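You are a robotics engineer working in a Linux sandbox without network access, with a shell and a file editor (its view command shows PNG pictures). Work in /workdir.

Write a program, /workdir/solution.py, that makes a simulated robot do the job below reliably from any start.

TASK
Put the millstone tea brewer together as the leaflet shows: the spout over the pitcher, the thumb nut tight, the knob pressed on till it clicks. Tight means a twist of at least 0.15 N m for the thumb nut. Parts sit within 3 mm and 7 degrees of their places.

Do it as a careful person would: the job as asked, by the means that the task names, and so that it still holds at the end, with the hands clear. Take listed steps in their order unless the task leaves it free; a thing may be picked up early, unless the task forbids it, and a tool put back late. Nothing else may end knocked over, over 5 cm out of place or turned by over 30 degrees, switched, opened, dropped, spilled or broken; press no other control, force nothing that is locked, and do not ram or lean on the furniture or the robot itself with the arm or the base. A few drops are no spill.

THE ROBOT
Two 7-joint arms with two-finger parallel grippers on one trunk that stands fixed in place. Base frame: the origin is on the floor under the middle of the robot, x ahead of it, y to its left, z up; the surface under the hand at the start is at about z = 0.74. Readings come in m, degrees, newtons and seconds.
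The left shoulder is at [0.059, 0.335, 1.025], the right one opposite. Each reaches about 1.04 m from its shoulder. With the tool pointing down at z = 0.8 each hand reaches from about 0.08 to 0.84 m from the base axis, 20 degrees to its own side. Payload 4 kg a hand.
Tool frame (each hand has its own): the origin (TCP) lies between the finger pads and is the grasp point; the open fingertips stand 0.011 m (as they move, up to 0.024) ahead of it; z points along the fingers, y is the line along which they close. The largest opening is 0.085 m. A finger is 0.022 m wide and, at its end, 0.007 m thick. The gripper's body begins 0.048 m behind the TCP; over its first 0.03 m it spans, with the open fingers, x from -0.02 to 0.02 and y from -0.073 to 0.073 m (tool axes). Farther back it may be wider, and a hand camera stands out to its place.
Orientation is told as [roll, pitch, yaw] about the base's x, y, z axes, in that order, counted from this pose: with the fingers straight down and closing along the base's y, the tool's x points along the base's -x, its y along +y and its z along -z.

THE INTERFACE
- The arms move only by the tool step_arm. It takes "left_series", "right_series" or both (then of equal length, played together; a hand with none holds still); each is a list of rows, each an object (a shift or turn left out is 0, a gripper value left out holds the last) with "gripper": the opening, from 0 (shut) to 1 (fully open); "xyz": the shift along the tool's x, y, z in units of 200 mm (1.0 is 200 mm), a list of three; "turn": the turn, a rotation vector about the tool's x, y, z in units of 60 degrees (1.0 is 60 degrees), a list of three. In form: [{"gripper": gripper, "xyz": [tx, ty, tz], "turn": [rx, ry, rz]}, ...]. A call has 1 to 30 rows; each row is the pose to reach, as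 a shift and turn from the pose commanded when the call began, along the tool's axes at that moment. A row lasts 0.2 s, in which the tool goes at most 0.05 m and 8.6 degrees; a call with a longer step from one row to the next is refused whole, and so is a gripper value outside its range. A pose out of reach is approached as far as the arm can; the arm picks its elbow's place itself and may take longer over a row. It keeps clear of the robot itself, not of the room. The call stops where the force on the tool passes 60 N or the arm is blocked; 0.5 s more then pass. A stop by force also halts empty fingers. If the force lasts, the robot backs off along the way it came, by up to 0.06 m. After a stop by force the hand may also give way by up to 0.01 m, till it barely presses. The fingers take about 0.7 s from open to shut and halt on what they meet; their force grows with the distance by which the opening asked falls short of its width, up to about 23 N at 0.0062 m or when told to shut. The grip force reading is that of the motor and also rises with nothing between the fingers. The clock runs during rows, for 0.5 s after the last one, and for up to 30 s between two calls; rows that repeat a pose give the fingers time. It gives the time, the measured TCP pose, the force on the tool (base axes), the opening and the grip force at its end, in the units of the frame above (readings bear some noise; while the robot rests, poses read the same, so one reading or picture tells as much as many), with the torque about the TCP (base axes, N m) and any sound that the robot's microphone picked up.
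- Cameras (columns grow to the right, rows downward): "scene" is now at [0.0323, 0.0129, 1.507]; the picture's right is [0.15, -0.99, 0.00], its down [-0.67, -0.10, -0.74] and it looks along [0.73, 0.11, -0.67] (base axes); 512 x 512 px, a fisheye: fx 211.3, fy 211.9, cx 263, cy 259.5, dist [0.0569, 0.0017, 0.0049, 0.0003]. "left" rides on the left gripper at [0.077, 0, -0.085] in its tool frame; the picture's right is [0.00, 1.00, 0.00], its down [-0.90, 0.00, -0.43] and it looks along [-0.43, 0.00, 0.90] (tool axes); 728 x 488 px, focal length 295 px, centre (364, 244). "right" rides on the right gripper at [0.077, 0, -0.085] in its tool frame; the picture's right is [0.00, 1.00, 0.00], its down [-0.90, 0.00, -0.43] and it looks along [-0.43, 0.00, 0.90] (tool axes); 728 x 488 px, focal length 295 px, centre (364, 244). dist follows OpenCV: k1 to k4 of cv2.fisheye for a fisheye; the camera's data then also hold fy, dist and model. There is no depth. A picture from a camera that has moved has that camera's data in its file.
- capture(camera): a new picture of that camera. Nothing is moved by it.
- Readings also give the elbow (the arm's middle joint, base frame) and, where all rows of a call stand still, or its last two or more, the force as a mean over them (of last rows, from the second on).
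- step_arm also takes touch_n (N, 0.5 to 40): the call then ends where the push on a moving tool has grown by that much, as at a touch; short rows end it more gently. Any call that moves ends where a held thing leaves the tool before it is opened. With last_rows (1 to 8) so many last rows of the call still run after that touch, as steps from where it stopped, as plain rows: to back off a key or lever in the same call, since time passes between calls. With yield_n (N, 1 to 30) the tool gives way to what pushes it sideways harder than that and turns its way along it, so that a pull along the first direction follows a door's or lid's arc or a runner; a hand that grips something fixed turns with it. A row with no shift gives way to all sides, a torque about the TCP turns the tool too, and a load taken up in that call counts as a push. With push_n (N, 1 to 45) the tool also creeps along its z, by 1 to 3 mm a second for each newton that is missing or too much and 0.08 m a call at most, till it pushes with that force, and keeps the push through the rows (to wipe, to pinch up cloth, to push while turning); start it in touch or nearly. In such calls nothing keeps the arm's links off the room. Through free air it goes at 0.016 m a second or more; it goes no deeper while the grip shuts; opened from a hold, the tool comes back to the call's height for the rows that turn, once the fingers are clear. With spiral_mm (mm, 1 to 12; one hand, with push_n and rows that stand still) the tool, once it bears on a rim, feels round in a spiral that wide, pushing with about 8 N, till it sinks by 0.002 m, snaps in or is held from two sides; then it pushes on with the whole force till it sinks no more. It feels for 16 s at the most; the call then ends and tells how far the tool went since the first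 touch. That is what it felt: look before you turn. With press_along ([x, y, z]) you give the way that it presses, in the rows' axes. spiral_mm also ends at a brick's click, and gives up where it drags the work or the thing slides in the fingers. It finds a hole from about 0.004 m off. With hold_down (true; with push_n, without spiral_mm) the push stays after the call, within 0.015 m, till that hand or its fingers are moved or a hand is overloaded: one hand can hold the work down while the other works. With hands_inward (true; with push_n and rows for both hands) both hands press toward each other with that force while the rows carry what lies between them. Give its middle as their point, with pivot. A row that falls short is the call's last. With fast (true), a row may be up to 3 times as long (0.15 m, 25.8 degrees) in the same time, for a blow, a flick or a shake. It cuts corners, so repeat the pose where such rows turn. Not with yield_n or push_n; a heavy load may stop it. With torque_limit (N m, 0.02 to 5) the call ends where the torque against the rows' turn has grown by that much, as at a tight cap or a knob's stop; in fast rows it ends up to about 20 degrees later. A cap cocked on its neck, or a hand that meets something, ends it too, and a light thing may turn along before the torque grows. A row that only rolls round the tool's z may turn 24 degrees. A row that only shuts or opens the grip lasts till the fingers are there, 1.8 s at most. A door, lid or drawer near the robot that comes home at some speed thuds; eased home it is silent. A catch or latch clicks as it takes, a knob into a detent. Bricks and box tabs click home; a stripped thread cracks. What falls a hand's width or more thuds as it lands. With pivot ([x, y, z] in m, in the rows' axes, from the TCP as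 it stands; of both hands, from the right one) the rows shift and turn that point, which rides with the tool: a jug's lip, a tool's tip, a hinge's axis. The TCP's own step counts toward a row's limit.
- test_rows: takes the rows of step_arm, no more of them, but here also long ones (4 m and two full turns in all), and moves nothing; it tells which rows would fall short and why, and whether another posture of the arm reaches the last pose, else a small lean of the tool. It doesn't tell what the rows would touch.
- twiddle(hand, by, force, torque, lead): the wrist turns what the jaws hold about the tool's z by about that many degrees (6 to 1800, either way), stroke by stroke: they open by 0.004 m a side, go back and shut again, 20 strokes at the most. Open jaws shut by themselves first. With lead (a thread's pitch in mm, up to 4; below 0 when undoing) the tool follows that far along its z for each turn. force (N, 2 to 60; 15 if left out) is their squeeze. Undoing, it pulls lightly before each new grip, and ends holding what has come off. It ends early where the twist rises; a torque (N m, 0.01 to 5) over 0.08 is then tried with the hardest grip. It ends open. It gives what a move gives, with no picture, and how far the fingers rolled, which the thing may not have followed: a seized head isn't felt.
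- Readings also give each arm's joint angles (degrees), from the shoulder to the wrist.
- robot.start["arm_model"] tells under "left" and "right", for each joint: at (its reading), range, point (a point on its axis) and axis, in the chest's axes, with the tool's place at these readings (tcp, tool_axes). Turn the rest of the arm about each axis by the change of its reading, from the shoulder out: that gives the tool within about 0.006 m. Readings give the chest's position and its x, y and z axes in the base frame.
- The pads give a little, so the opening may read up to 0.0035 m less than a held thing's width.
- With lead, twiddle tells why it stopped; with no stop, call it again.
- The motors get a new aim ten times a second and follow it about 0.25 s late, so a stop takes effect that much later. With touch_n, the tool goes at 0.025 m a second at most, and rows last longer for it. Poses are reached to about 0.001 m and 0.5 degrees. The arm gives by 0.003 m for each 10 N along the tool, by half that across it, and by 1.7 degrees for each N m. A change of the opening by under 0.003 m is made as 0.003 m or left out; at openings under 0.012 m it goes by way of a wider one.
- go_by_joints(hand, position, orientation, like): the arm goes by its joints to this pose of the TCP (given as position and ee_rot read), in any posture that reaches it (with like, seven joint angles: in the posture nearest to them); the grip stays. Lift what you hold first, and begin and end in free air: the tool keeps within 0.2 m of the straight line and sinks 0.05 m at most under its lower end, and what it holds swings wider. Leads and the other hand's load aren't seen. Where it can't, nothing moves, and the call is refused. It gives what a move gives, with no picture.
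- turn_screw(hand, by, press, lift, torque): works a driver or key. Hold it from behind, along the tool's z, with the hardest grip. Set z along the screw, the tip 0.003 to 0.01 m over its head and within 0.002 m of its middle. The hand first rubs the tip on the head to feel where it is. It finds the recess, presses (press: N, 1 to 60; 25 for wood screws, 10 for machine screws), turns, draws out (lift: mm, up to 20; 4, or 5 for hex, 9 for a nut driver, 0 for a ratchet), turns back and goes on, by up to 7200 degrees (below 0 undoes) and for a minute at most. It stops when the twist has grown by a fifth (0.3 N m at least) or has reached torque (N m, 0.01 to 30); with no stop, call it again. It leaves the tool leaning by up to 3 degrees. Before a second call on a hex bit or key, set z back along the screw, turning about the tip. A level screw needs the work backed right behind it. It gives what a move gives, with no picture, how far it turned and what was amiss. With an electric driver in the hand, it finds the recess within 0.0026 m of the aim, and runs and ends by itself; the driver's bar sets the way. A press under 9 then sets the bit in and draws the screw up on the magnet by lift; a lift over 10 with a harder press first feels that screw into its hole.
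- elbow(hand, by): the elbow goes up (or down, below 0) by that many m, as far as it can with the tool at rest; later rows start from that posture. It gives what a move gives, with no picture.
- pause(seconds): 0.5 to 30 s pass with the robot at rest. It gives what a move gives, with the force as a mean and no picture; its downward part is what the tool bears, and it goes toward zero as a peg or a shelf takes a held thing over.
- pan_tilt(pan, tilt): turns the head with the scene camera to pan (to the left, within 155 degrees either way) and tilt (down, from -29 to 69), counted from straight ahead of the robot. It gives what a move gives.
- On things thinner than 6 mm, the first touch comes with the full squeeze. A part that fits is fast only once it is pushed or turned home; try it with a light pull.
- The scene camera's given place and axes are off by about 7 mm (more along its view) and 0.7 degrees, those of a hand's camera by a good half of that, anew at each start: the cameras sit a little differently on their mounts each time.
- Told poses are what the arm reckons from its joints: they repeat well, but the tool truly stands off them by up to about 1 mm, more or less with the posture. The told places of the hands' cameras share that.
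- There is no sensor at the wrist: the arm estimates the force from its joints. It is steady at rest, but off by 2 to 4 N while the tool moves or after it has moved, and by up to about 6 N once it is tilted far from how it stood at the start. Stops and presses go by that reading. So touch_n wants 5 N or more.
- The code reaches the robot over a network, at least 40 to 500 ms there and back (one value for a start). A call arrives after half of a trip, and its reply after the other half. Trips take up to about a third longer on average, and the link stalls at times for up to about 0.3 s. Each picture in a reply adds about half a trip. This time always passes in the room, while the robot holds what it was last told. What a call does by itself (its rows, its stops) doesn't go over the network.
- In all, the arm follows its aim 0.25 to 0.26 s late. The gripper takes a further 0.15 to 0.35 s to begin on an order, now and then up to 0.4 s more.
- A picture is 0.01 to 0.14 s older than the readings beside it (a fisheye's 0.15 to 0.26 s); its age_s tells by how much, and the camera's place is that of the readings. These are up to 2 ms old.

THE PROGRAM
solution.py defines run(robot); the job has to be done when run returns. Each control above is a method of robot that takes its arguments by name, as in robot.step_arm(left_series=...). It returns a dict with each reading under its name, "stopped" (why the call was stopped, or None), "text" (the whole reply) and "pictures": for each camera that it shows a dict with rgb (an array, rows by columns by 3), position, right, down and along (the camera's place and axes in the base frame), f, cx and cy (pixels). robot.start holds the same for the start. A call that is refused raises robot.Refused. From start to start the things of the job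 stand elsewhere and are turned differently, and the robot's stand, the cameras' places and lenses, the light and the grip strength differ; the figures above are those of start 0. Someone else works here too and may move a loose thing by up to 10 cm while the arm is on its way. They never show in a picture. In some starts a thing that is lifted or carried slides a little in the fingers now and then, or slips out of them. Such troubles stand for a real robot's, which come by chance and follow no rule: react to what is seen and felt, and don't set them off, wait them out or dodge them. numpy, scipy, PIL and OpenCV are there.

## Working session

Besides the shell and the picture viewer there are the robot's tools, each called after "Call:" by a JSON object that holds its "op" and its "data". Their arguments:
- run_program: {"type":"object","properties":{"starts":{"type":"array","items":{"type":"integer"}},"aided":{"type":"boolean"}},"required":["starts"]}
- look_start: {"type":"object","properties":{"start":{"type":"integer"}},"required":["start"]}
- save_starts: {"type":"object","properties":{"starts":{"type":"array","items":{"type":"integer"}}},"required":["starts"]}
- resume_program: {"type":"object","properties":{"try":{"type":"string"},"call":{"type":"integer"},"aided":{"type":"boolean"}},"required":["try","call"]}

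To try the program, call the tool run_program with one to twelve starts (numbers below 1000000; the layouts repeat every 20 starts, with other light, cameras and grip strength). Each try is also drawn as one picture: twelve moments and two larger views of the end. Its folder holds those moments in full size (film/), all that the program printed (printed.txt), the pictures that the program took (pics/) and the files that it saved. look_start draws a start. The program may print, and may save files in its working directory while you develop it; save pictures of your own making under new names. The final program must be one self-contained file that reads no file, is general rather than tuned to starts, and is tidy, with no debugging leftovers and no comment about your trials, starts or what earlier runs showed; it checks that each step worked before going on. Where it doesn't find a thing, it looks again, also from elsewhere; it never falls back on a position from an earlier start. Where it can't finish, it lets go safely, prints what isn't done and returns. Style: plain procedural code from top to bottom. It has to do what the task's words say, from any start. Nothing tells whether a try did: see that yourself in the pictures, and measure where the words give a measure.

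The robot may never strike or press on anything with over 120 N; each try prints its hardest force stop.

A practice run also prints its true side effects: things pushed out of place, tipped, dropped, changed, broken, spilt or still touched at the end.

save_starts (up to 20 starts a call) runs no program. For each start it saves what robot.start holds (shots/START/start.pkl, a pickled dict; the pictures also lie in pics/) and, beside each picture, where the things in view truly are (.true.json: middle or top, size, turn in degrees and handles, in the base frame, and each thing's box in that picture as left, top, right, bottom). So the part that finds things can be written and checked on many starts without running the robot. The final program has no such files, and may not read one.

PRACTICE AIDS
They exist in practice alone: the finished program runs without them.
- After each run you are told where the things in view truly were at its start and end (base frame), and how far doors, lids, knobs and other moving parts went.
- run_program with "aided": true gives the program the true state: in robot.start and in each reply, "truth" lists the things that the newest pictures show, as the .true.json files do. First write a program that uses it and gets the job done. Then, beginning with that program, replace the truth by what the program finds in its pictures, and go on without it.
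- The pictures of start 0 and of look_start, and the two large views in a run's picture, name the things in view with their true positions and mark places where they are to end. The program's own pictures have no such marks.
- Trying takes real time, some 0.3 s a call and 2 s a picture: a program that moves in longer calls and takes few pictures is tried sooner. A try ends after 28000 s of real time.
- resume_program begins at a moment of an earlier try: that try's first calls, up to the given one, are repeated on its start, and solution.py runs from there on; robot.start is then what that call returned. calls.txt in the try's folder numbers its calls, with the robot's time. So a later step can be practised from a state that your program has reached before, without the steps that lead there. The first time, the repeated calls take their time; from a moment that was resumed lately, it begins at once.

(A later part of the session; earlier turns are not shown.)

```bash
cd /workdir && cat src/10_shapes.py src/20_vision.py
```

```text
"""Puts the millstone tea brewer together, in the order of its leaflet.

Every part is found by fitting its shape to the edges in the hand cameras' pictures.
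Lengths are in mm, angles in degrees, poses are 4 x 4 matrices in the robot's base frame.
"""
from itertools import islice, product, takewhile

import cv2
import numpy as np
from scipy.spatial.transform import Rotation

TABLE = 740.0
HANDS = ("left", "right")


# ---------------------------------------------------------------- poses

def pose(x=0.0, y=0.0, z=0.0, yaw=0.0, pitch=0.0, roll=0.0):
    m = np.eye(4)
    m[:3, :3] = Rotation.from_euler("xyz", [roll, pitch, yaw], degrees=True).as_matrix()
    m[:3, 3] = x, y, z
    return m


def inverse(m):
    return np.linalg.inv(m)


def apply(m, points):
    return np.asarray(points, float) @ m[:3, :3].T + m[:3, 3]


def nudged(m, step):
    """The pose shifted by step[:3] and turned about its own origin by the rotation vector step[3:]."""
    out = m.copy()
    out[:3, :3] = Rotation.from_rotvec(step[3:], degrees=True).as_matrix() @ m[:3, :3]
    out[:3, 3] += step[:3]
    return out


def offset(a, b):
    """The step that nudges pose a onto pose b."""
    turn = Rotation.from_matrix(b[:3, :3] @ a[:3, :3].T).as_rotvec(degrees=True)
    return np.r_[b[:3, 3] - a[:3, 3], turn]


def raised(m, by):
    return pose(z=by) @ m


def at_height(m, z):
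    return raised(m, z - m[2, 3])


def yaw_of(m):
    return np.degrees(np.arctan2(-m[0, 1], m[1, 1]))


def tilt_of(m):
    return np.degrees(np.arccos(np.clip(m[2, 2], -1, 1)))


def apart(a, b):
    return np.linalg.norm(a[:2, 3] - b[:2, 3])


def wrap(angle, period=360.0):
    return (angle + period / 2) % period - period / 2


def unit(v):
    return v / np.maximum(np.linalg.norm(v, axis=-1, keepdims=True), 1e-9)


# ---------------------------------------------------------------- the parts' shapes

# A shape stands on z = 0. It is a profile (r, z) turned about z, plus boxes (x0, x1, y0, y1, z0, z1),
# less pockets (boxes) and bores (x, r, z0, z1). "period" is the turn after which it looks the same.
SOCKET_X, PITCHER_X, CUP_X, LUG_X = -64.0, 16.0, 80.0, 44.0
SHAPES = {
    "base": dict(colour="dark", period=360, boxes=[(-109.8, 109.8, -49.8, 49.8, 1.7, 18)],
                 pockets=[(SOCKET_X - 13, SOCKET_X + 13, -13, 13, 8, 18)],
                 bores=[(PITCHER_X, 26, 14, 18), (CUP_X, 18.5, 14, 18)]),
    "holder": dict(colour="brass", period=180, boxes=[(-62, 62, -20, 20, 0, 18)], pegs=[(-50, 50, -3, 3, 18, 34)]),
    "pillar": dict(colour="wood", period=90, creases=True,
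                   profile=[(0, 10), (21, 10), (21, 15), (17, 22), (18.7, 41), (17.1, 62), (21, 68),
                            (21, 74), (2.9, 74), (2.9, 94.8), (1.9, 96), (0, 96)],
                   boxes=[(-12, 12, -12, 12, 0, 11), (-8, 8, -8, 8, 74, 78.5)]),
    "pitcher": dict(colour="dark", period=360, lip=True,
                    profile=[(0, 0), (22, 0), (24, 2), (25.2, 9), (25.4, 20), (24.4, 35), (23.9, 42), (24.7, 48),
                             (22, 48), (22, 4), (0, 4)]),
    "cup": dict(colour="white", period=0,
                profile=[(0, 0), (12.5, 0), (13, 2), (17, 4), (20.7, 9), (22, 15), (22, 21), (24, 26.3),
                         (22.8, 28), (20.5, 27), (19, 20), (18, 11), (11, 5), (0, 5)]),
    "bed": dict(colour="grey", period=360,
                profile=[(0, 0), (44.5, 0.6), (45.5, 4), (45.4, 20), (41.9, 19.6), (41.5, 6.2), (0, 6.2)],
                boxes=[(43, 69.6, -8.8, 8.8, 3, 6), (43, 67.8, -8.8, -6.2, 5, 13), (43, 67.8, 6.2, 8.8, 5, 13)],
                pockets=[(-8.3, 8.3, -8.3, 8.3, 0, 6.2), (40, 46, -6, 6, 6, 20.1), (40, 46, -8, 8, 13.1, 20.1)]),
    "washer": dict(colour="white", period=0, ends_alike=True,
                   profile=[(3.4, 0), (14.4, 0), (14.5, 4.3), (3.4, 5.1)]),
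    "nut": dict(colour="brass", period=0, ends_alike=True,
                profile=[(3.2, 0), (12.9, 0.8), (12.9, 12.9), (3.2, 13.2)]),
    "bowl": dict(colour="grey", period=360,
                 profile=[(0, 22), (16, 22), (16, 0), (30, 0.4), (29.8, 61.6), (25.3, 62), (24, 60.3), (24, 27),
                          (0, 27)],
                 boxes=[(27, 53, -8, 8, 39, 53.7)], bores=[(LUG_X, 3.8, 39, 53.7)]),
    "basket": dict(colour="grey", period=0,
                   profile=[(0, 0), (22, 0), (23, 2.5), (23, 28.3), (28.3, 28.3), (28.1, 37.1), (21, 37), (21, 2),
                            (0, 2)]),
    "lid": dict(colour="grey", period=0,
                profile=[(0, 0), (19.5, 0), (19.5, 7.5), (29, 7.5), (29, 15.2), (3, 16.5), (2.9, 24), (0, 24)]),
    "handle": dict(colour="wood", period=0,
                   profile=[(0, 0), (3.2, 0.4), (3.3, 13.7), (6.7, 13.7), (6.7, 17), (5.9, 20.5), (7.4, 43), (7, 50),
                            (4.2, 53.3), (0, 53.3)]),
    "knob": dict(colour="wood", period=0,
                 profile=[(0, 9), (3.3, 9), (3.3, 0), (7.7, 0), (7.7, 6), (10, 11.5), (9.9, 15.7), (6.9, 20),
                          (0, 20)]),
}
LIP_RADIUS, LIP_SPREAD = 23.4, 28.0
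RASTER = 8


def in_box(x, y, z, box):
    return (x >= box[0]) & (x <= box[1]) & (y >= box[2]) & (y <= box[3]) & (z >= box[4]) & (z <= box[5])


def in_solid(shape, points):
    solid = np.zeros(points.shape[:-1], bool)
    x, y, z = np.ascontiguousarray(np.moveaxis(points, -1, 0), np.float32)
    if "section" in shape:
        rows, cols = shape["section"].shape
        row = np.clip(np.floor(z * RASTER).astype(int) + 1, 0, rows - 1)
        solid = shape["section"][row, np.minimum((np.hypot(x, y) * RASTER).astype(int), cols - 1)]
    for box in shape.get("boxes", ()):
        solid |= in_box(x, y, z, box)
    for box in shape.get("pockets", ()):
        solid &= ~in_box(x, y, z, box)
    for centre, radius, low, high in shape.get("bores", ()):
        solid &= ~((np.hypot(x - centre, y) < radius) & (z >= low) & (z <= high))
    return solid


def circle(radius, z, x=0.0):
    """Points and tangents round a level circle."""
    a = np.linspace(0, 2 * np.pi, 4 * int(max(5, radius)), endpoint=False)
    return np.c_[x + radius * np.cos(a), radius * np.sin(a), z + 0 * a, -np.sin(a), np.cos(a), 0 * a]


def corners(box):
    return np.array([(x, y, z) for x in box[0:2] for y in box[2:4] for z in box[4:6]], float)


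def line(a, b):
    """Points and tangents along a straight edge, short of its ends."""
    length = np.linalg.norm(b - a)
    count = int(np.clip(length, 1, 50))
    points = a + np.linspace(0, 1, count + 2)[1:-1, None] * (b - a)
    return np.c_[points, np.tile((b - a) / length, (count, 1))]


def plan_points(area, z, step):
    x, y = np.meshgrid(np.arange(area[0], area[1], step), np.arange(area[2], area[3], step))
    return np.dstack([x, y, np.full(x.shape, z)])


def box_edges(box):
    c = corners(box)
    return [line(c[i], c[i | bit]) for i in range(8) for bit in (1, 2, 4) if not i & bit]


def facings(profile):
    """For each stretch of a profile, the angle of its normal above the level (radians)."""
    out, up = np.diff(profile, axis=0).T
    return np.arctan2(-out, up)


def flank(profile):
    """Samples (r, z, normal r, normal z) of a turned surface."""
    samples = []
    for a, b, facing in zip(profile, profile[1:], facings(profile)):
        count = int(np.ceil(np.linalg.norm(b - a) / 1.5))
        samples += [(*(a + (b - a) * (k + 0.5) / count), np.cos(facing), np.sin(facing)) for k in range(count)]
    return np.array(samples)


def soft_bends(profile):
    """Points round the soft bends of a turned surface, their tangents, and the normals on either side."""
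    rows = [np.zeros((0, 12))]
    for (r, z), before, after in zip(profile[1:], facings(profile), facings(profile)[1:]):
        if 0 < after - before < 0.6:
            ring = circle(r, z)
            sides = [ring[:, :3] * [1, 1, 0] * np.cos(t) / r + [0, 0, np.sin(t)] for t in (before, after)]
            rows.append(np.hstack([ring, *sides]))
    return np.hsplit(np.vstack(rows), 4)


def prepare_shape(shape):
    """Adds the section, the flank, the sharp convex edges and the bounds to a shape."""
    edges = [e for box in shape.get("boxes", []) + shape.get("pockets", []) for e in box_edges(box)]
    edges += [circle(r, z, x) for x, r, *heights in shape.get("bores", ()) for z in heights]
    if "profile" in shape:
        profile = np.array(shape["profile"], float)
        section = np.zeros((profile.max(0)[::-1] * RASTER + 4).astype(int), np.uint8)
        cv2.fillPoly(section, [np.round(profile * RASTER + [0, 1]).astype(np.int32)], 1)
        shape.update(section=section > 0, flank=flank(profile), bends=soft_bends(profile))
        edges += [circle(r, z) for r, z in profile if r > 0]
    points, tangents = np.hsplit(np.vstack(edges), 2)
    u = unit(np.cross(tangents, [0.31, 0.47, 0.83]))
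    a = np.linspace(0, 2 * np.pi, 48, endpoint=False)[:, None, None]
    around = np.cos(a) * u + np.sin(a) * np.cross(tangents, u)
    filled = in_solid(shape, points + 0.9 * around)
    sharp = (filled.mean(0) > 0.1) & ((filled.mean(0) < 0.44) | shape.get("creases", False) & (abs(filled.mean(0) - 0.75) < 0.08))
    outward = -unit((around * filled[..., None]).sum(0))
    if "lip" in shape:
        points, ahead = (drawn_out(p) for p in (points, points + 0.1 * tangents))
        tangents = unit(ahead - points)
    tops = [plan_points(box, box[5], 9.0).reshape(-1, 3) for box in shape.get("boxes", []) + shape.get("pegs", [])]
    shape.update(points=points[sharp], tangents=tangents[sharp], outward=outward[sharp], hull=points,
                 cloud=np.vstack([points[::2], *tops]),
                 bounds=np.c_[points.min(0), points.max(0)].ravel(),
                 height=points[:, 2].max(), radius=np.hypot(points[:, 0], points[:, 1]).max())


def middle_of(name, where):
    return where @ pose(z=SHAPES[name]["height"] / 2)


def turned_over(name, where):
    return where @ pose(z=SHAPES[name]["height"], pitch=180)


def lip_bulge(angle):
    return 3.7 * np.clip(1 - np.abs(angle) / LIP_SPREAD, 0, 1) ** 1.5


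def drawn_out(points):
    """The points with the top rim drawn out to a pouring lip on the +x side."""
    bulge = lip_bulge(np.angle(points @ [1, 1j, 0], deg=True)) * (points[:, 2] > points[:, 2].max() - 1)
    return points + bulge[:, None] * unit(points * [1, 1, 0])


# ---------------------------------------------------------------- the gripper's shape

def reach_of_tips(width):
    """How far the fingertips stand ahead of the TCP at this opening."""
    return np.sqrt(57.15 ** 2 - (width / 2 - 4.9) ** 2) - 32.7


def finger_boxes(width):
    """Boxes round the pads, their carriers and the links, in the tool frame."""
    tip, y = reach_of_tips(width), width / 2
    one = [(-11.5, 11.5, y, y + 8, tip - 38, tip),
           (-7.5, 7.5, y + 7, y + 13, tip - 38, tip - 1),
           (-15, 15, y + 3, y + 30, tip - 58, tip - 31),
           (-20, 20, y + 3, max(y + 32, 62), -85, tip - 44)]
    return one + [(x0, x1, -y1, -y0, z0, z1) for x0, x1, y0, y1, z0, z1 in one]


PALM_BOXES = [(-38, 38, -45, 45, -150, -62), (-20, 20, -30, 30, -80, -48)]
WRIST_BOXES = [(30, 98, -24, 24, -118, -76), (-58, -30, -18, 18, -105, -65), (-48, 85, -50, 50, -165, -122),
               (-50, 50, -50, 50, -330, -150)]


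# ---------------------------------------------------------------- pictures

# What the program knows: the robot, its last readings, each camera's correction,
# where the things are, and which parts have been put in place.
WORLD = {}


def edge_field(image):
    """Each pixel's gradient as a complex number, squared so that both sides of an edge count alike."""
    gx, gy = (cv2.Sobel(image, cv2.CV_32F, dx, 1 - dx, scale=0.125) for dx in (1, 0))
    return ((gx + 1j * gy) ** 2).sum(2)


def make_view(picture, hand, tool, width, load=None):
    """A picture with its brightness and colour channels, its field of edge directions and its geometry."""
    rgb = np.asarray(picture["rgb"], np.float32)
    r, g, b = cv2.split(rgb)
    grey = cv2.GaussianBlur((r + 2 * g + b) / 4, (0, 0), 0.7)
    image = np.dstack([grey, cv2.GaussianBlur(np.dstack([r - g, (r + g) / 2 - b]) * 0.6, (0, 0), 1.0)])
    field = edge_field(image)
    power = np.abs(field)
    faint = np.maximum(2.5 * np.sqrt(np.median(power)), 0.8 + 0.012 * cv2.blur(grey, (7, 7)))
    told = np.eye(4)
    told[:3] = np.c_[picture["right"], picture["down"], picture["along"], 1000 * np.asarray(picture["position"])]
    told[:3, :3] = Rotation.from_matrix(told[:3, :3]).as_matrix()
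    view = dict(rgb=rgb, image=image, field=(field / (power + faint ** 2)).astype(np.complex64), faint=faint,
                told=told, hand=hand, tool=tool, width=width, f=picture["f"], free=np.ones_like(grey),
                centre=np.array([picture["cx"], picture["cy"]]) - 0.5,
                held={load["name"]: tool @ load["grip"]} if load else {})
    for box in finger_boxes(width) + PALM_BOXES:
        pixels = project(view, apply(tool, corners(np.add(box, [-3, 3, -3, 3, 0, 3]))))
        cv2.fillConvexPoly(view["free"], cv2.convexHull(np.clip(pixels, -9999, 9999).astype(np.int32)), 0)
    low, high = np.percentile(grey[view["free"] > 0], [70, 92])
    view["white"] = rgb[(grey >= low) & (grey <= high)].mean(0)
    return view


def camera_of(view):
    return view["told"] @ WORLD["mount"][view["hand"]]


def project(view, points):
    local = apply(inverse(camera_of(view)), points)
    return view["centre"] + view["f"] * local[..., :2] / np.maximum(local[..., 2:], 1.0)


def in_frame(view, pixels, margin=3):
    return np.all((pixels >= margin) & (pixels <= np.array(view["field"].shape[::-1]) - 1 - margin), axis=-1)


def sample(image, pixels):
    """The image's values at a two-dimensional array of pixel positions."""
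    if np.iscomplexobj(image):
        return sample(image[..., None].view(np.float32), pixels).view(np.complex64)[..., 0]
    return cv2.remap(image, np.clip(pixels, -9, 9999).astype(np.float32), None, cv2.INTER_LINEAR)


def crossing(starts, end, box):
    """From where to where, as shares of the way, the lines from the starts to the end run through a box."""
    way = end - starts
    way[np.abs(way) < 1e-9] = 1e-9
    a, b = (np.array(box[0::2]) - starts) / way, (np.array(box[1::2]) - starts) / way
    return np.maximum(np.minimum(a, b).max(-1), 0), np.minimum(np.maximum(a, b).min(-1), 1)


def behind_hand(view, points):
    to_tool = inverse(view["tool"])
    starts, eye = apply(to_tool, points), apply(to_tool, camera_of(view)[:3, 3])
    hidden = np.zeros(len(points), bool)
    for box in finger_boxes(view["width"]) + PALM_BOXES:
        enter, leave = crossing(starts, eye, np.add(box, [-1, 1, -1, 1, -1, 1]))
        hidden |= enter < leave
    return hidden


def behind_thing(view, points, name, where):
    shape, to_thing = SHAPES[name], inverse(where)
    starts, eye = apply(to_thing, points), apply(to_thing, camera_of(view)[:3, 3])
    enter, leave = crossing(starts, eye, shape["bounds"])
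    hidden = enter < leave
    if hidden.any():
        shares = np.linspace(enter[hidden], leave[hidden], 40)[..., None]
        hidden[hidden] = in_solid(shape, starts[hidden] + shares * (eye - starts[hidden])).any(0)
    return hidden


def silhouette(shape, eye):
    """The points at which a turned surface faces away from the eye, and its normals there."""
    r, z, nr, nz = shape["flank"].T
    cosine = (nr * r - nz * (eye[2] - z)) / (nr * np.hypot(eye[0], eye[1]) + 1e-9)
    r, z, nr, nz = np.tile(shape["flank"][np.abs(cosine) < 1].T, 2)
    half = np.arccos(cosine[np.abs(cosine) < 1])
    a = np.arctan2(eye[1], eye[0]) + np.r_[half, -half]
    points, tangents, before, after = shape["bends"]
    turning = ((eye - points) * before).sum(1) * ((eye - points) * after).sum(1) < 0
    normals = unit(np.cross(tangents, eye - points))
    normals *= np.sign((normals * before).sum(1))[:, None]
    return (np.vstack([np.c_[r * np.cos(a), r * np.sin(a), z], points[turning]]),
            np.vstack([np.c_[nr * np.cos(a), nr * np.sin(a), nz], normals[turning]]))


def outline(view, name, where, others):
    """The points of a thing's edges and silhouette that the view shows, and their normals in the picture.

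    With None for the others, only the thing itself hides any of them.
    """
    shape, camera = SHAPES[name], camera_of(view)
    eye = apply(inverse(where), camera[:3, 3])
    points, outward = shape["points"], shape["outward"]
    normals = np.cross(shape["tangents"], eye - points)
    if "flank" in shape:
        rim, facing = silhouette(shape, eye)
        points, normals, outward = np.vstack([points, rim]), np.vstack([normals, facing]), np.vstack([outward, facing])
    normals = normals * np.sign((normals * outward).sum(1) + 1e-9)[:, None]
    points, lifted = apply(where, points), apply(where, points + 0.45 * outward)
    seen = ~behind_thing(view, lifted, name, where)
    if others is not None:
        seen[seen] = in_frame(view, project(view, points[seen])) & ~behind_hand(view, points[seen])
        for other, place in {**others, **view["held"]}.items():
            if other != name:
                seen[seen] = ~behind_thing(view, points[seen] + [0, 0, 1], other, place)
    return points[seen], unit((normals[seen] @ where[:3, :3].T @ camera[:3, :3])[:, :2])


# ---------------------------------------------------------------- fitting shapes to pictures

def agreement(view, pixels, normals):
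    """How well the picture's edges run along an outline, from -1 to 1 for each point."""
    return (sample(view["field"], pixels) * (normals[..., 0] - 1j * normals[..., 1]) ** 2).real


def support(views, name, where, others):
    """The mean agreement along a thing's outline; 0 if too little of it is in view."""
    found = [np.zeros(10)]
    for view in views:
        points, normals = outline(view, name, where, others)
        if len(points):
            found.append(agreement(view, project(view, points)[None], normals)[0])
    return np.concatenate(found).mean()


def grid(a, b, reach, step):
    """Shifts along the directions a and b, within a circle."""
    u = np.arange(-int(reach / step), int(reach / step) + 1) * step
    return np.array([i * np.asarray(a) + j * np.asarray(b) for i in u for j in u if np.hypot(i, j) <= reach], float)


def level_grid(reach, step):
    return grid([1, 0, 0], [0, 1, 0], reach, step)


def cube_grid(reach, step):
    u = np.arange(-reach, reach + 0.01, step)
    return np.stack(np.meshgrid(u, u, u), -1).reshape(-1, 3)


def turns_within(where, reach, step):
    """The pose turned about its own axis, by steps to both sides."""
    return [where @ pose(yaw=a) for a in sorted(np.arange(-reach, reach + 0.01, step), key=abs)]


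def search(views, name, guesses, shifts, others, doubt=0.4):
    """Of the guessed poses, each tried with all the shifts, the one that accounts for the most edges."""
    best, best_score = guesses[0], -np.inf
    for guess in guesses:
        score = np.zeros(len(shifts))
        for view in views:
            points, normals = outline(view, name, guess, others)
            if len(points):
                score += (agreement(view, project(view, points + shifts[:, None]), normals) - doubt).sum(1)
        score -= 0.01 * np.linalg.norm(shifts, axis=1)
        if score.max() > best_score:
            best, best_score = pose(*shifts[score.argmax()]) @ guess, score.max()
    return best


def edge_offsets(view, pixels, normals, reach):
    """How far along each normal the nearest clear edge lies (pixels), and how much it counts."""
    steps = np.arange(-reach - 1, reach + 1.01, 0.5)
    across = pixels[:, None] + steps[:, None] * normals[:, None]
    along = (normals[:, ::-1] * [1, -1])[:, None]
    values = sum(sample(view["image"], across + k * along) for k in (-1, 0, 1)) / 3
    slope = np.linalg.norm(values[:, 2:] - values[:, :-2], axis=2)
    before, here, after, steps = slope[:, :-2], slope[:, 1:-1], slope[:, 2:], steps[2:-2]
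    merit = np.sqrt(here) * ((here >= before) & (here > after)) * np.exp(-0.7 * (steps / reach) ** 2)
    pick = np.arange(len(pixels)), merit.argmax(1)
    before, here, after = before[pick], here[pick], after[pick]
    fine = np.clip(0.25 * (after - before) / np.maximum(2 * here - before - after, 1e-6), -0.25, 0.25)
    faint = sample(view["faint"], pixels[None])[0]
    return steps[pick[1]] + fine, (merit[pick] > 0) * here ** 2 / (here ** 2 + 4 * faint ** 2 + 1e-6)


def balanced(normals):
    """Weights by which all directions of an outline count about alike."""
    weights = 1 / (((normals @ normals[::4].T) ** 2 > 0.9).mean(1) + 0.05)
    return weights / weights.mean()


def exactness(views, name, where, others):
    """The share of a thing's outline that has a clear edge within about a pixel."""
    found = [np.zeros(20)]
    for view in views:
        points, normals = outline(view, name, where, others)
        if len(points):
            miss, weight = edge_offsets(view, project(view, points), normals, 4)
            found.append(weight * np.exp(-miss ** 2) * balanced(normals))
    return np.concatenate(found).mean()


def edge_equations(view, points, normals, reach):
    """Weighted edge offsets, and how each changes as its point moves (per mm, base axes)."""
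    pixels = project(view, points)
    miss, weight = edge_offsets(view, pixels, normals, reach)
    weight = np.sqrt(weight) / (1 + (miss / (0.5 * reach)) ** 2)
    rates = np.stack([((project(view, points + 0.1 * e) - pixels) * normals).sum(1) / 0.1 for e in np.eye(3)], 1)
    return miss * weight, rates * weight[:, None]


def with_turns(rates, arms):
    return np.c_[rates, np.radians(np.cross(arms, rates))]


def refine(views, name, guess, slack, others, prior=None, axes=np.eye(3), reaches=(3, 2, 1.5)):
    """Fits a pose to the edges. slack is how far it may well differ from the prior along and about the axes."""
    where, prior = guess, guess if prior is None else prior
    stiffness = np.kron(np.eye(2), axes.T) * (2.0 / np.array(slack, float))[:, None]
    for reach in reaches:
        outlines = [(view, *outline(view, name, where, others)) for view in views]
        first = inverse(where)
        for _ in range(3):
            rows, misses = [stiffness], [stiffness @ offset(where, prior)]
            for view, points, normals in outlines:
                if len(points):
                    moved = apply(where @ first, points)
                    miss, rates = edge_equations(view, moved, normals, reach)
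                    rows.append(with_turns(rates, moved - where[:3, 3]))
                    misses.append(miss)
            where = nudged(where, np.linalg.lstsq(np.vstack(rows), np.concatenate(misses), rcond=None)[0])
    return where


def best_fit(views, name, guesses, slack, others, **options):
    fits = [refine(views, name, guess, slack, others, **options) for guess in guesses]
    return max(fits, key=lambda where: support(views, name, where, others))


def calibrate(hand, views, things):
    """Corrects how a hand's camera sits, so that the things stand at one place each in all its views."""
    names = list(things)
    size = 6 + 3 * len(names)
    stiffness = np.diag([0.5, 0.5, 0.5, 4, 4, 4] + [0.3] * (size - 6))
    for scope, reach in (22, 6), (12, 5), (6, 4), (0, 3), (0, 2), (0, 1.5), (0, 1.5):
        mount = WORLD["mount"][hand]
        rows, misses = [stiffness], [stiffness[:, :6] @ offset(mount, np.eye(4))]
        for view in views:
            for name in names if reach <= 2 else ["base"]:
                seen = things[name]
                if scope:
                    seen = search([view], name, turns_within(seen, 2, 1), level_grid(scope, 1.2), things)
                points, normals = outline(view, name, seen, things)
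                if len(points):
                    miss, rates = edge_equations(view, points, normals, reach)
                    row, axes, k = np.zeros((len(points), size)), view["told"][:3, :3], 6 + 3 * names.index(name)
                    row[:, :6] = -with_turns(rates @ axes, (points - camera_of(view)[:3, 3]) @ axes)
                    row[:, k:k + 3] = with_turns(rates, points - seen[:3, 3])[:, [0, 1, 5]]
                    rows.append(row)
                    misses.append(miss + row[:, k:k + 3] @ offset(things[name], seen)[[0, 1, 5]])
        step = np.linalg.lstsq(np.vstack(rows), np.concatenate(misses), rcond=None)[0]
        WORLD["mount"][hand] = nudged(mount, step[:6])
        for name, (x, y, turn) in zip(names, step[6:].reshape(-1, 3)):
            things[name] = nudged(things[name], [x, y, 0, 0, 0, turn])
```

```bash
cd /workdir && cat src/30_find.py; cat dev/hooks.py dev/drop_main.py dev/h.py dev/t32.py
```

```text
# ---------------------------------------------------------------- finding things

STANDING, LOOSE = (5, 5, 0.2, 0.05, 0.05, 10), (8, 8, 8, 20, 20, 20)
CELL = 70.0
WORK_AREA = (150, 850, -450, 600)
LEAFLET_LEAN, LEAFLET_RULES, LEAFLET_LENGTH = 17.3, (13, 100, 187, 275), 306

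# The level circles (radius, height) by which each part is first picked out.
RINGS = {
    "pillar": [(20.5, 72), (20.9, 11)], "pitcher": [(24.7, 48), (25, 6)], "cup": [(23.5, 27)],
    "bed": [(45.4, 20), (41.9, 20)], "washer": [(14.5, 3), (3.4, 5)], "nut": [(12.9, 11), (3.2, 13)],
    "bowl": [(29.8, 62), (24.7, 61)], "basket": [(28.2, 36), (21, 37)], "lid": [(29, 14)],
    "handle": [(7.2, 47), (6.7, 15)], "knob": [(10, 13)],
}


def plan_edges(views, points):
    """The mean edge field of the views, redrawn from above on a level grid of points."""
    total, count = 0, 0.5
    for view in views:
        pixels = project(view, points)
        free = cv2.erode(sample(view["free"], pixels), np.ones((5, 5)))
        field = edge_field(cv2.GaussianBlur(sample(view["image"], pixels), (0, 0), 0.7))
        total = total + free * field / (np.abs(field) + 2 * sample(view["faint"], pixels) ** 2 + 1e-6)
        count = count + free
    return (total / count).astype(np.complex64)


def with_lip_found(views, name, where):
    """The pose turned so that the part's lip, if it has one, lies where the rim's edges slant to a point."""
    if "lip" not in SHAPES[name]:
        return where
    points = plan_points((-30, 30, -30, 30), SHAPES[name]["height"], 0.5)
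    spots = points @ [1, 1j, 0]
    slant = (plan_edges(views, apply(where, points)) * np.exp(-2j * np.angle(spots))).imag

    def score(yaw):
        off = wrap(np.angle(spots, deg=True) - yaw)
        rim = (np.abs(np.abs(spots) - LIP_RADIUS - lip_bulge(off)) < 2.3) & (np.abs(off) < LIP_SPREAD)
        return (slant * np.tanh(off / 3) * (1 - (off / LIP_SPREAD) ** 2))[rim].sum()

    return where @ pose(yaw=max(sorted(range(-180, 180), key=abs), key=score))


def match_edges(field, edges, step):
    """How well level edges (points and tangents) agree with the field, for each place of their origin."""
    half = int(np.abs(edges[:, :2]).max() / step) + 2
    kernel = np.zeros((2 * half + 1, 2 * half + 1), np.complex64)
    col, row = np.round(edges[:, :2] / step).astype(int).T + half
    np.add.at(kernel, (row, col), -(edges[:, 3] + 1j * edges[:, 4]) ** 2 / len(edges))
    return sum(cv2.filter2D(part(field).copy(), -1, part(kernel).copy(), borderType=cv2.BORDER_CONSTANT)
               for part in (np.real, np.imag))


def peaks(score, count):
    rows, cols = np.nonzero(score >= cv2.dilate(score, np.ones((11, 11))))
    order = np.argsort(-score[rows, cols])[:count]
    return list(zip(rows[order], cols[order]))


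def ramp(value, none, full):
    return np.clip((value - none) / (full - none), 0, 1)


def likeness(view, pixels, colour):
    """How well the pixels fit a kind of colour, from 0 to 1, judged against the table's white."""
    r, g, b = np.moveaxis(np.log((sample(view["rgb"], pixels) + 6) / (view["white"] + 6)), -1, 0)
    tint = np.maximum(np.maximum(r, g), b) - np.minimum(np.minimum(r, g), b)
    if colour == "wood":
        return ramp(r - g, 0.1, 0.22) * ramp((r - g) - (g - b), -0.15, 0)
    if colour == "brass":
        return ramp(g - b, 0.15, 0.3) * ramp((g - b) - (r - g), -0.05, 0.08) * ramp(r - g, -0.05, 0.03)
    if colour == "vivid":
        return ramp(tint, 0.25, 0.45)
    shade = {"dark": ramp(g, -0.3, -0.55), "grey": ramp(g, -1.5, -1.0), "white": ramp(g, -0.7, -0.35)}[colour]
    return ramp(tint, 0.45, 0.28) * shade


def plan_colour(views, points, colour):
    """The share of the views in which each point has that kind of colour."""
    total, count = 0, 0.1
    for view in views:
        pixels = project(view, points)
        free = sample(view["free"], pixels)
        total, count = total + free * likeness(view, pixels, colour), count + free
    return (total / count).astype(np.float32)


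def colour_fit(views, name, where):
    hull = SHAPES[name]["hull"][::7]
    points = apply(where, hull + 0.25 * (hull.mean(0) - hull))
    return plan_colour(views, points[None], SHAPES[name]["colour"]).mean()


def belief(views, name, where, others):
    """How sure it is that the thing stands there: about 0.7 where it does, under 0.3 where it doesn't."""
    return support(views, name, where, others) * ramp(colour_fit(views, name, where), 0.05, 0.5)


def turns_of(name, where, step):
    return [where @ pose(yaw=a) for a in np.arange(0, max(SHAPES[name]["period"], 1), step)]


def find_slab(views, name, area):
    """The best pose for the base or the holder, and the belief in it."""
    x0, x1, y0, y1, _, top = SHAPES[name]["boxes"][0]
    points = plan_points(area, TABLE + top, 3.0)
    field = plan_edges(views, points)
    tint = cv2.blur(plan_colour(views, points, SHAPES[name]["colour"]), (9, 9))
    rim = np.array([(x0, y0, 0), (x1, y0, 0), (x1, y1, 0), (x0, y1, 0)], float)
    yaws, scores = np.arange(0, 180, 3.0), []
    for yaw in yaws:
        c = apply(pose(yaw=yaw), rim)
        scores.append(tint * match_edges(field, np.vstack([line(c[k - 1], c[k]) for k in range(4)]), 3.0))
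    found = []
    for cell in peaks(np.max(scores, 0), 3):
        for flip in range(0, SHAPES[name]["period"], 180):
            guess = pose(*points[cell][:2], TABLE, yaws[np.argmax([s[cell] for s in scores])] + flip)
            fits = [refine([view], name, guess, STANDING, {}, reaches=(7, 4, 2)) for view in views]
            found.append((guess, np.mean(sorted(belief([v], name, f, {}) for v, f in zip(views, fits))[-2:])))
    return max(found, key=lambda item: item[1])


def find_leaflet(views, base):
    """The leaflet's plane, from its ruled lines: a pose at its foot with x pointing into it and z up its face."""
    fields = [cv2.GaussianBlur(v["field"][..., None].view(np.float32) * v["free"][..., None], (0, 0), 1.5)
              for v in views]
    rules = np.array([(0, y, z) for z in LEAFLET_RULES for y in np.linspace(-160, 160, 24)])
    best, best_score = None, -1.0
    for yaw in np.arange(-80, 80.1, 1.0):
        facing = pose(*base[:3, 3], yaw)
        planes = [facing @ pose(x=x, pitch=LEAFLET_LEAN) for x in np.arange(70, 300, 3.0)]
        points, total, count = np.array([apply(plane, rules) for plane in planes]), 0, 40
        for view, field in zip(views, fields):
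            pixels = project(view, points)
            along = unit(project(view, points + facing[:3, 1]) - pixels) @ [1, -1j]
            paper = likeness(view, project(view, points - 6 * planes[0][:3, 2]), "white")
            total = total - (paper * (sample(field, pixels) @ [1, 1j] * along ** 2).real).sum(1)
            count = count + sample(view["free"], pixels).sum(1)
        if (total / count).max() > best_score:
            best, best_score = planes[(total / count).argmax()], (total / count).max()
    return best, best_score


def resting_heights(name, x, y):
    """The heights at which a loose part may rest there."""
    things, heights = WORLD["things"], [TABLE]
    u, v, _ = apply(inverse(things["base"]), [x, y, TABLE])
    if abs(u) < 110 and abs(v) < 50:
        sunk = any(np.hypot(u - centre, v) < r + 2 - SHAPES[name]["radius"] for centre, r, *_ in SHAPES["base"]["bores"])
        heights = [TABLE + (14 if sunk else 18)]
    if "holder" in things and in_box(*apply(inverse(things["holder"]), [x, y, TABLE + 1]), SHAPES["holder"]["bounds"]):
        heights = [TABLE + 18, TABLE + 26]
    return heights


def candidates(views, name, area, others):
    """Places in the area where the part may stand upright, each with the belief in it."""
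    found = []
    for level in (0, 16, 26) if SHAPES[name]["radius"] < 15 else (0, 17):
        score = 0
        for radius, z in RINGS[name]:
            points = plan_points(area, TABLE + level + z, 2.0)
            tint = cv2.blur(plan_colour(views, points, SHAPES[name]["colour"]), (7, 7))
            score = score + match_edges(plan_edges(views, points), circle(radius, 0), 2.0) * tint
        cells = [c for c in peaks(score, 30)
                 if any(abs(z - TABLE - level) < 4 for z in resting_heights(name, *points[c][:2]))]
        for cell in cells[:5]:
            z = min(resting_heights(name, *points[cell][:2]), key=lambda h: abs(h - TABLE - level))
            found.append((score[cell], pose(*points[cell][:2], z)))
    found.sort(key=lambda item: -item[0])
    fits = []
    for score, guess in found[:5]:
        if score > 0.5 * found[0][0]:
            where = search(views, name, [guess], level_grid(4, 1), others)
            where = search(views, name, turns_of(name, where, 6), np.zeros((1, 3)), {})
            where = with_lip_found(views, name, refine(views, name, where, STANDING, others, reaches=(2.5, 1.5)))
            fits.append((where, belief(views, name, where, others)))
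    return fits


def overlaps(name, where, things):
    return any(apart(where, place) < RINGS[name][0][0] + RINGS[other][0][0] - 4
               for other, place in things.items() if other != name and other in RINGS)


def find_parts(views, names, area):
    """Enters those of the named parts that the views show, the surest first."""
    things = WORLD["things"]
    for name in names:
        things.pop(name, None)
    found = [(sure, name, where) for name in names for where, sure in candidates(views, name, area, things)]
    for sure, name, where in sorted(found, key=lambda item: -item[0]):
        if sure > 0.4 and name not in things and not overlaps(name, where, things):
            things[name] = where


def unexplained(view, things, softness):
    """The view with a softened field of those edges that the known things don't account for."""
    known = np.zeros(view["free"].shape, np.uint8)
    for name, where in things.items():
        col, row = np.round(project(view, outline(view, name, where, things)[0])).astype(int).T
        known[row, col] = 1
    field = (view["field"] * view["free"] * (1 - cv2.dilate(known, np.ones((3, 3)))))[..., None].view(np.float32)
    field = cv2.GaussianBlur(field, (0, 0), softness) - 0.6 * cv2.GaussianBlur(field, (0, 0), 10)
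    return dict(view, field=field.view(np.complex64)[..., 0])


def attitudes(name, step):
    """The ways a part may lie, each with its middle at the origin and its lip, spout or lug to the side."""
    return [pose(yaw=yaw, roll=tilt) @ pose(z=-SHAPES[name]["height"] / 2) for tilt in range(0, 181, step)
            for yaw in np.linspace(0, 360, int(360 / step * np.sin(np.radians(tilt))) + 1, endpoint=False)]


def is_sunk(name, where, things, play):
    """Whether a part at that pose would reach into the table or into other things by more than the play."""
    points = apply(where, SHAPES[name]["hull"][::5])
    points += play * unit(points.mean(0) - points) + [0, 0, play / 2]
    return points[:, 2].min() < TABLE or any(in_solid(SHAPES[other], apply(inverse(place), points)).mean() > 0.04
                                             for other, place in things.items() if apart(where, place) < 170)


def sightings(views, name, centre, top):
    """Scores and poses for a part with its middle in the cell round the centre, resting no higher than top."""
    middles = centre + cube_grid(CELL / 2, 2.5)[None]
    views = [v for v in views if np.linalg.norm(camera_of(v)[:3, 3] - centre) < 450
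             and sample(v["free"], project(v, middles)).mean() > 0.3]
    if len(views) < 2:
        return []
    tint = plan_colour(views, middles, SHAPES[name]["colour"])
    middles = middles[(tint > 0.3) & (apply(inverse(WORLD["leaflet"]), middles)[..., 0] < -6)]
    window, found = plan_points((-120, 121, -120, 121), 0, 2.0)[..., :2], []
    fields = [sample(v["field"], project(v, centre) + window) for v in views]
    for attitude in attitudes(name, 15):
        foot = middles[:, 2] + apply(attitude, SHAPES[name]["hull"])[:, 2].min()
        spots, score = middles[(foot > TABLE - 5) & (foot < top + 4)], 0
        if len(spots):
            for view, field in zip(views, fields):
                points, normals = outline(view, name, pose(*centre) @ attitude, None)
                tangents = np.sqrt(balanced(normals))[:, None] * normals @ [[0, 0, 1], [0, -1, 0]]
                match = match_edges(field, np.c_[project(view, points) - project(view, centre), tangents], 2.0)
                score = score + sample(match, (project(view, spots[None]) - project(view, centre)) / 2 + 60)[0]
            found.append((score.max() / (len(views) + 0.5), pose(*spots[score.argmax()]) @ attitude))
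    found.sort(key=lambda item: -item[0])
    return [item for item in found[:30] if not is_sunk(name, item[1], WORLD["things"], 5)][:10]


def settled(name, where):
    """The pose near by in which the part rests on a level surface, if there is one; else the pose as it is."""
    middle, hinge = middle_of(name, where), unit(np.cross([0, 0, 1], where[:3, 2]))
    tilts = np.round(tilt_of(where)) - tilt_of(where) + np.arange(-7, 7.1, 0.5)
    poses = [nudged(middle, np.r_[0, 0, 0, tilt * hinge]) @ inverse(middle) @ where for tilt in tilts]
    feet = [apply(m, SHAPES[name]["hull"])[:, 2].min() for m in poses]
    best = np.argmax(feet)
    for level in TABLE, *resting_heights(name, *middle[:2, 3]):
        if 0 < best < len(tilts) - 1 and abs(feet[best] - level) < 2.2:
            return raised(poses[best], level - feet[best])
    return where


def tumbled_poses(views, name, middle):
    """Of all the ways a part may lie with its middle about there, those that fit best."""
    things = WORLD["things"]
    poses = [search(views, name, [pose(*middle) @ turn], cube_grid(5, 2), {}) for turn in attitudes(name, 14)]
    return sorted(poses, key=lambda where: exactness(views, name, where, things))[-12:]


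def find_fallen(views, name, area, sure):
    """Enters a part that may lie in any way and on anything, if the views show it."""
    things, found, height = WORLD["things"], [], SHAPES[name]["height"]
    things.pop(name, None)
    strange, cloud = [unexplained(view, things, max(1.2, RINGS[name][0][0] / 14)) for view in views], obstacles(things)
    for x, y, _ in plan_points(area, 0, CELL).reshape(-1, 3) + CELL / 2:
        near = (np.abs(cloud[:, :2] - [x, y]).max(1) < CELL / 2 + 25) & (cloud[:, 2] < TABLE + 175)
        top = cloud[near, 2].max(initial=TABLE)
        for z in np.arange(TABLE, top + 30, CELL):
            found += sightings(strange, name, np.array([x, y, z + CELL / 2]), top)
    if not found:
        return

    def worth(where):
        if is_sunk(name, where, things, 3) or np.any(np.linalg.norm(WORLD["clutter"] - where[:3, 3], axis=1) < 20):
            return 0.0
        return exactness(views, name, where, things) * ramp(belief(strange, name, where, things), 0.05, 0.25)

    def best_of(guesses):
        fits = [refine(views, name, guess, LOOSE, things, reaches=r) for guess in guesses for r in ((5, 3), (2, 1.5))]
        fits.sort(key=worth)
        spun = [search(views, name, turns_of(name, fit, 4), np.zeros((1, 3)), things, 0.2) for fit in fits[-8:]]
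        return max(spun + [refine(views, name, guess, LOOSE, things) for guess in spun], key=worth)

    guesses, middles = [guess for _, guess in sorted(found, key=lambda item: -item[0])[:30]], []
    for middle in (middle_of(name, guess)[:3, 3] for guess in guesses):
        if all(np.linalg.norm(middle - other) > 20 for other in middles):
            middles.append(middle)
    where = best_of(guesses + [guess for middle in middles[:3] for guess in tumbled_poses(views, name, middle)])
    where = best_of([where] + [turned_over(name, where @ pose(z=z)) for z in range(-21, 22, 3)])
    dbg('fallen', name, where, worth(where), belief(strange, name, where, things))
    if worth(where) > sure:
        if "ends_alike" in SHAPES[name] and tilt_of(where) > 90:
            where = turned_over(name, where)
        x, y, z = middle_of(name, where)[:3, 3]
        level = refine(views, name, pose(x, y, z - height / 2, yaw_of(where)), (5, 5, 5, 0.05, 0.05, 10), things)
        things[name] = settled(name, level if tilt_of(where) < 25 and worth(level) > 0.88 * worth(where) else where)


# ======== development hooks
import pickle as _pk, time as _time, traceback as _tb
np.set_printoptions(suppress=True, linewidth=200, precision=1)
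_LOG = dict(views=[], calls=[], marks=[])
_TRUTH = {}
def _truth(r):
    for t in r.get('truth') or []:
        n = t['name'].split()[-1]
        if n in SHAPES and 'size' in t: _TRUTH[n] = t
_call = call
def call(control, **a):
    r = _call(control, **a); _truth(r); _LOG['n'] = _LOG.get('n', 0) + 1
    if control == 'test_rows':
        if 'short' in r['text']: print('   #%d' % _LOG['n'], 'TEST', r['text'][:150])
        return r
    extra = [l for l in r['text'].split('\n') if not l.startswith(('left_', 'right_', 'chest', 'head', 'clock', 'left joints', 'right joints'))]
    _LOG['calls'].append((_LOG['n'], control, {k: v for k, v in a.items() if 'series' not in k}, {k: v for k, v in r.items() if k not in ('pictures',)}))
    if extra:
        h = WORLD['working'] or 'left'
        print('   #%d' % _LOG['n'], control, {k: v for k, v in a.items() if 'series' not in k}, r[h + '_position'], r[h + '_wrist_force'], r[h + '_wrist_torque'], r[h + '_grip_width'], ' | '.join(extra).replace("; the commanded pose now lies on the row's line, as far along as the tool got", '').replace('the force on the tool changed by as much as was asked', 'touch'))
    return r
def look(hand):
    call("pause", seconds=0.5)
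    r = WORLD["robot"].capture(camera=hand); _truth(r); _LOG['n'] += 1
    pic = r["pictures"][hand]
    _LOG['views'].append(dict(n=_LOG['n'], pic={k: v for k, v in pic.items() if k != 'rgb'}, hand=hand, tool=tool_of(hand), width=width_of(hand), truth=r.get('truth'),
        tag='<'.join(f.name for f in _tb.extract_stack()[-2:-5:-1]), things=dict(WORLD['things']), load={h: dict(l) for h, l in WORLD['load'].items()}, mount=dict(WORLD['mount']), done=list(WORLD['done'])))
    return make_view(pic, hand, tool_of(hand), width_of(hand), WORLD["load"].get(hand))
def dbg(*a):
    print('#%d v%d' % (_LOG.get('n', 0), len(_LOG['views']) - 1), *[np.r_[x[:3, 3], yaw_of(x), tilt_of(x)] if getattr(x, 'shape', 0) == (4, 4) else round(float(x), 2) if isinstance(x, (float, np.floating)) else x for x in a])
def tr(*names):
    return ' '.join('T:%s %s y%.0f t%.0f' % (n, np.round(1000*np.r_[t['centre'][:2], t['foot_top_z'][0]]).astype(int), t['yaw'], t['tilt']) for n in names for t in [_TRUTH.get(n)] if t)
def te(n, w):
    t = _TRUTH.get(n)
    if not t: return ''
    b = SHAPES[n]['bounds']
    return 'TE %s t%.0f y%.0f' % (1000 * np.array(t['centre']) - apply(w, (b[0::2] + b[1::2]) / 2 * [n != 'pitcher', 1, 1]), t['tilt'], wrap(t['yaw'] - yaw_of(w), SHAPES[n]['period'] or 1e-3))
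def mark(tag):
    _LOG['marks'].append((tag, _LOG.get('n', 0), _pk.dumps({k: v for k, v in WORLD.items() if k not in ('robot', 'last')}))); dbg('MARK', tag, WORLD['last']['clock'])
def _judge():
    T = {n: pose(1000 * t['centre'][0], 1000 * t['centre'][1], 1000 * t['foot_top_z'][0], t['yaw']) @ pose(x=-{'bed': 12.4, 'bowl': 11.5}.get(n, 0)) for n, t in _TRUTH.items()}
    if 'base' not in T: return ''
    N, bad = {'base': T['base']}, []
    for n in PARTS:
        N[n] = seat_of(n, N); e = offset(N[n], T[n])[:3]; y = wrap(yaw_of(T[n]) - yaw_of(N[n]), SHAPES[n]['period'] or 1e-3)
        if np.linalg.norm(e) > 2.3 or abs(y) > 4.5 or _TRUTH[n]['tilt'] > 3: bad.append('%s %s y%.0f t%.0f' % (n, e, y, _TRUTH[n]['tilt']))
    return 'JUDGE ' + ('; '.join(bad[:4]) or 'ok')
_run = run
def run(robot):
    _truth(robot.start); t = _time.time()
    try: _run(robot)
    except Exception as e: print(_tb.format_exc()); _print('EXC', repr(e))
    finally:
        _LOG['world'] = {k: v for k, v in WORLD.items() if k not in ('robot', 'last')}
        _pk.dump(_LOG, open('log.pkl', 'wb')); _OUT.close(); _print('real', round(_time.time() - t), 'cpu', round(_time.process_time()), 'done', len(WORLD['done']), _last[0], _judge())
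_OUT = open('dbg.txt', 'w'); _print = print
import re as _re
_last = ['']
def print(*a): _last[0] = a[0][:60] if isinstance(a[0], str) else ''; _print(_re.sub(' +', ' ', ' '.join(map(str, a))).replace('[ ', '['), file=_OUT, flush=True)


_follow = follow
_DROP = {}
def follow(hand, poses, openings=None, **options):
    load = WORLD["load"].get(hand)
    if "rng" not in _DROP:
        rng = _DROP["rng"] = np.random.default_rng(int(abs(sum(WORLD["robot"].start["left_position"]) * 1e4) + WORLD["robot"].start["pictures"]["left"]["rgb"].sum() // 100000))
        _DROP["todo"] = {n: rng.integers(1, 26) for n in rng.choice(DROP_PARTS, DROP_COUNT, replace=False)}
        dbg("DROPS", _DROP["todo"])
    if load and load["name"] in _DROP["todo"] and not openings and not options:
        name = load["name"]; k = _DROP["todo"][name]
        if k < len(poses) or any(f.name == "bring" for f in _tb.extract_stack()):
            del _DROP["todo"][name]; k = min(k, len(poses) - 1)
            way = (poses + [poses[-1]] * 4)[:k + 3]
            if k > 18: _follow(hand, way[:k - 6]); way = way[k - 6:]; k = 6
            _follow(hand, way, [0] * k + [load["width"] + 9] * 3)
            dbg("DROPPED", name, held_pose(hand))
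            if name == "bed" or held_pose(hand)[2, 3] > 0:
                r = call("pause", seconds=1.0); dbg("LIES", tr(name))
                t = _TRUTH.get(name)
                if t and t["foot_top_z"][1] * 1000 > tool_of(hand)[2, 3] - 26:
                    WORLD["shut"][hand] = False; note_fall(hand); raise Trouble(f"the {name} slipped from the fingers")
            return _follow(hand, [tool_of(hand)] * 2, [0, 0])
        _DROP["todo"][name] -= len(poses)
    return _follow(hand, poses, openings, **options)
DROP_PARTS, DROP_COUNT = PARTS, 4
import glob,pickle,time,sys
for f in sorted(glob.glob('/workdir/src/*.py')): exec(compile(open(f).read(),f,'exec'))
np.set_printoptions(suppress=True,linewidth=200,precision=2)
for s in SHAPES.values(): prepare_shape(s)
WORLD['mount']={h:np.eye(4) for h in HANDS}
def truth_poses(T):
    out={}
    for t in T or []:
        n=t['name'].split()[-1]
        if t['name'] in('carton leaflet',) or 'size' not in t or n not in list(SHAPES)+['leaflet']: continue
        out[n]=pose(t['centre'][0]*1000,t['centre'][1]*1000,t['foot_top_z'][0]*1000,t['yaw'])@pose(x=-{'bed':12.4,'bowl':11.5}.get(n,0))
    return out
def shot_view(s):
    m=np.eye(4); m[:3,:3]=s['pose'][1]; m[:3,3]=s['pose'][0]*1000
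    return make_view(s['pic'],s['hand'],m,s['width']*1000)
def overlay(view,things,others={},k=3,size=None,pad=12):
    O=[(n,)+outline(view,n,w,{**others,**things}) for n,w in things.items()]
    px=np.vstack([project(view,apply(w,SHAPES[n]['hull'])) for n,w in things.items()])
    lo=np.clip(px.min(0)-pad,0,[700,460]).astype(int); hi=np.clip(px.max(0)+pad,lo+20,[728,488]).astype(int)
    if size: k=size/max(hi-lo)
    m=cv2.resize((255*(view['rgb'][lo[1]:hi[1],lo[0]:hi[0],::-1]/255)**.75).astype('u1'),None,fx=k,fy=k,interpolation=cv2.INTER_CUBIC)
    for n,P,N in O:
        if not len(P): continue
        p=project(view,P); a=agreement(view,p[None],N)[0]
        for q,g in zip(p,a): cv2.circle(m,tuple(np.round(((q-lo+.5)*k-.5)*8).astype(int).tolist()),6 if k>1.5 else 1,(0,255,0) if g>.4 else (0,0,255),-1,cv2.LINE_8,3)
    return m[::-1,::-1].copy()
def pack(ims,W=1500,name='z'):
    rows=[[]]
    for m in ims:
        if sum(q.shape[1] for q in rows[-1])+m.shape[1]>W: rows.append([])
        rows[-1].append(m)
    out=[]
    for r in rows:
        o=np.zeros((max(q.shape[0] for q in r),W,3),'u1'); x=0
        for q in r: o[:q.shape[0],x:x+q.shape[1]]=q; x+=q.shape[1]
        out.append(o)
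    cv2.imwrite(f'/workdir/pics/{name}.png',np.vstack(out))
def dbg(*a): print(*[np.r_[x[:3, 3], yaw_of(x), tilt_of(x)] if getattr(x, 'shape', 0) == (4, 4) else round(float(x), 2) if isinstance(x, (float, np.floating)) else x for x in a])
def rundir(k): return glob.glob(f'/workdir/runs/{int(k):03d}_*')[0]
def load(d):
    d=d if '/' in str(d) else rundir(d)
    L=pickle.load(open(d+'/log.pkl','rb'))
    F=sorted([f for f in glob.glob(d+'/pics/*.png')],key=lambda f:int(f.split('/')[-1].split('_')[0]))[-len(L['views']):]
    for v,f in zip(L['views'],F): v['file']=f
    WORLD.update(L['world']); return L
def getview(s): return make_view(dict(s['pic'],rgb=cv2.imread(s['file'])[:,:,::-1].copy()),s['hand'],s['tool'],s['width'],s['load'].get(s['hand']))
exec(open('/workdir/dev/h.py').read())
for a in sys.argv[1:]:
    d,name=a.split(':'); d='runs/'+d.replace('_','_start'); L=load(d)
    w=WORLD['things'][name]=WORLD['lost'][name][0]; WORLD['failed']=[]
    t=time.time(); c=plan_moving(name)
    if not c: print(a,None,time.time()-t); continue
    hand,g=c; tool=w@g; ft=[round(tilt_of(p)) for p in footings(name,g)]; op=opening_for(tool,name)-FITS[name]['width']
    WORLD['things'].pop(name); WORLD['load']={hand:dict(name=name,grip=inverse(g))}
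    tool_of=lambda h:tool; width_of=lambda h:FITS[name]['width']; winding_now=lambda h:winding(h,tool)
    t1=time.time(); p=free_place(hand)
    print(a,hand,'lean',round(180-tilt_of(tool)),'roll',round(np.degrees(np.arcsin(tool[2,1]))),'pad',apply(inverse(g),[0,0,(FITS[name]['girths']+[0])[0]])-[0,0,reach_of_tips(FITS[name]['width'])],ft,'play',round(op),'->',p[:3,3].round(),round(tilt_of(p)),round(180-tilt_of(p@g)),round(t1-t),round(time.time()-t1))
```

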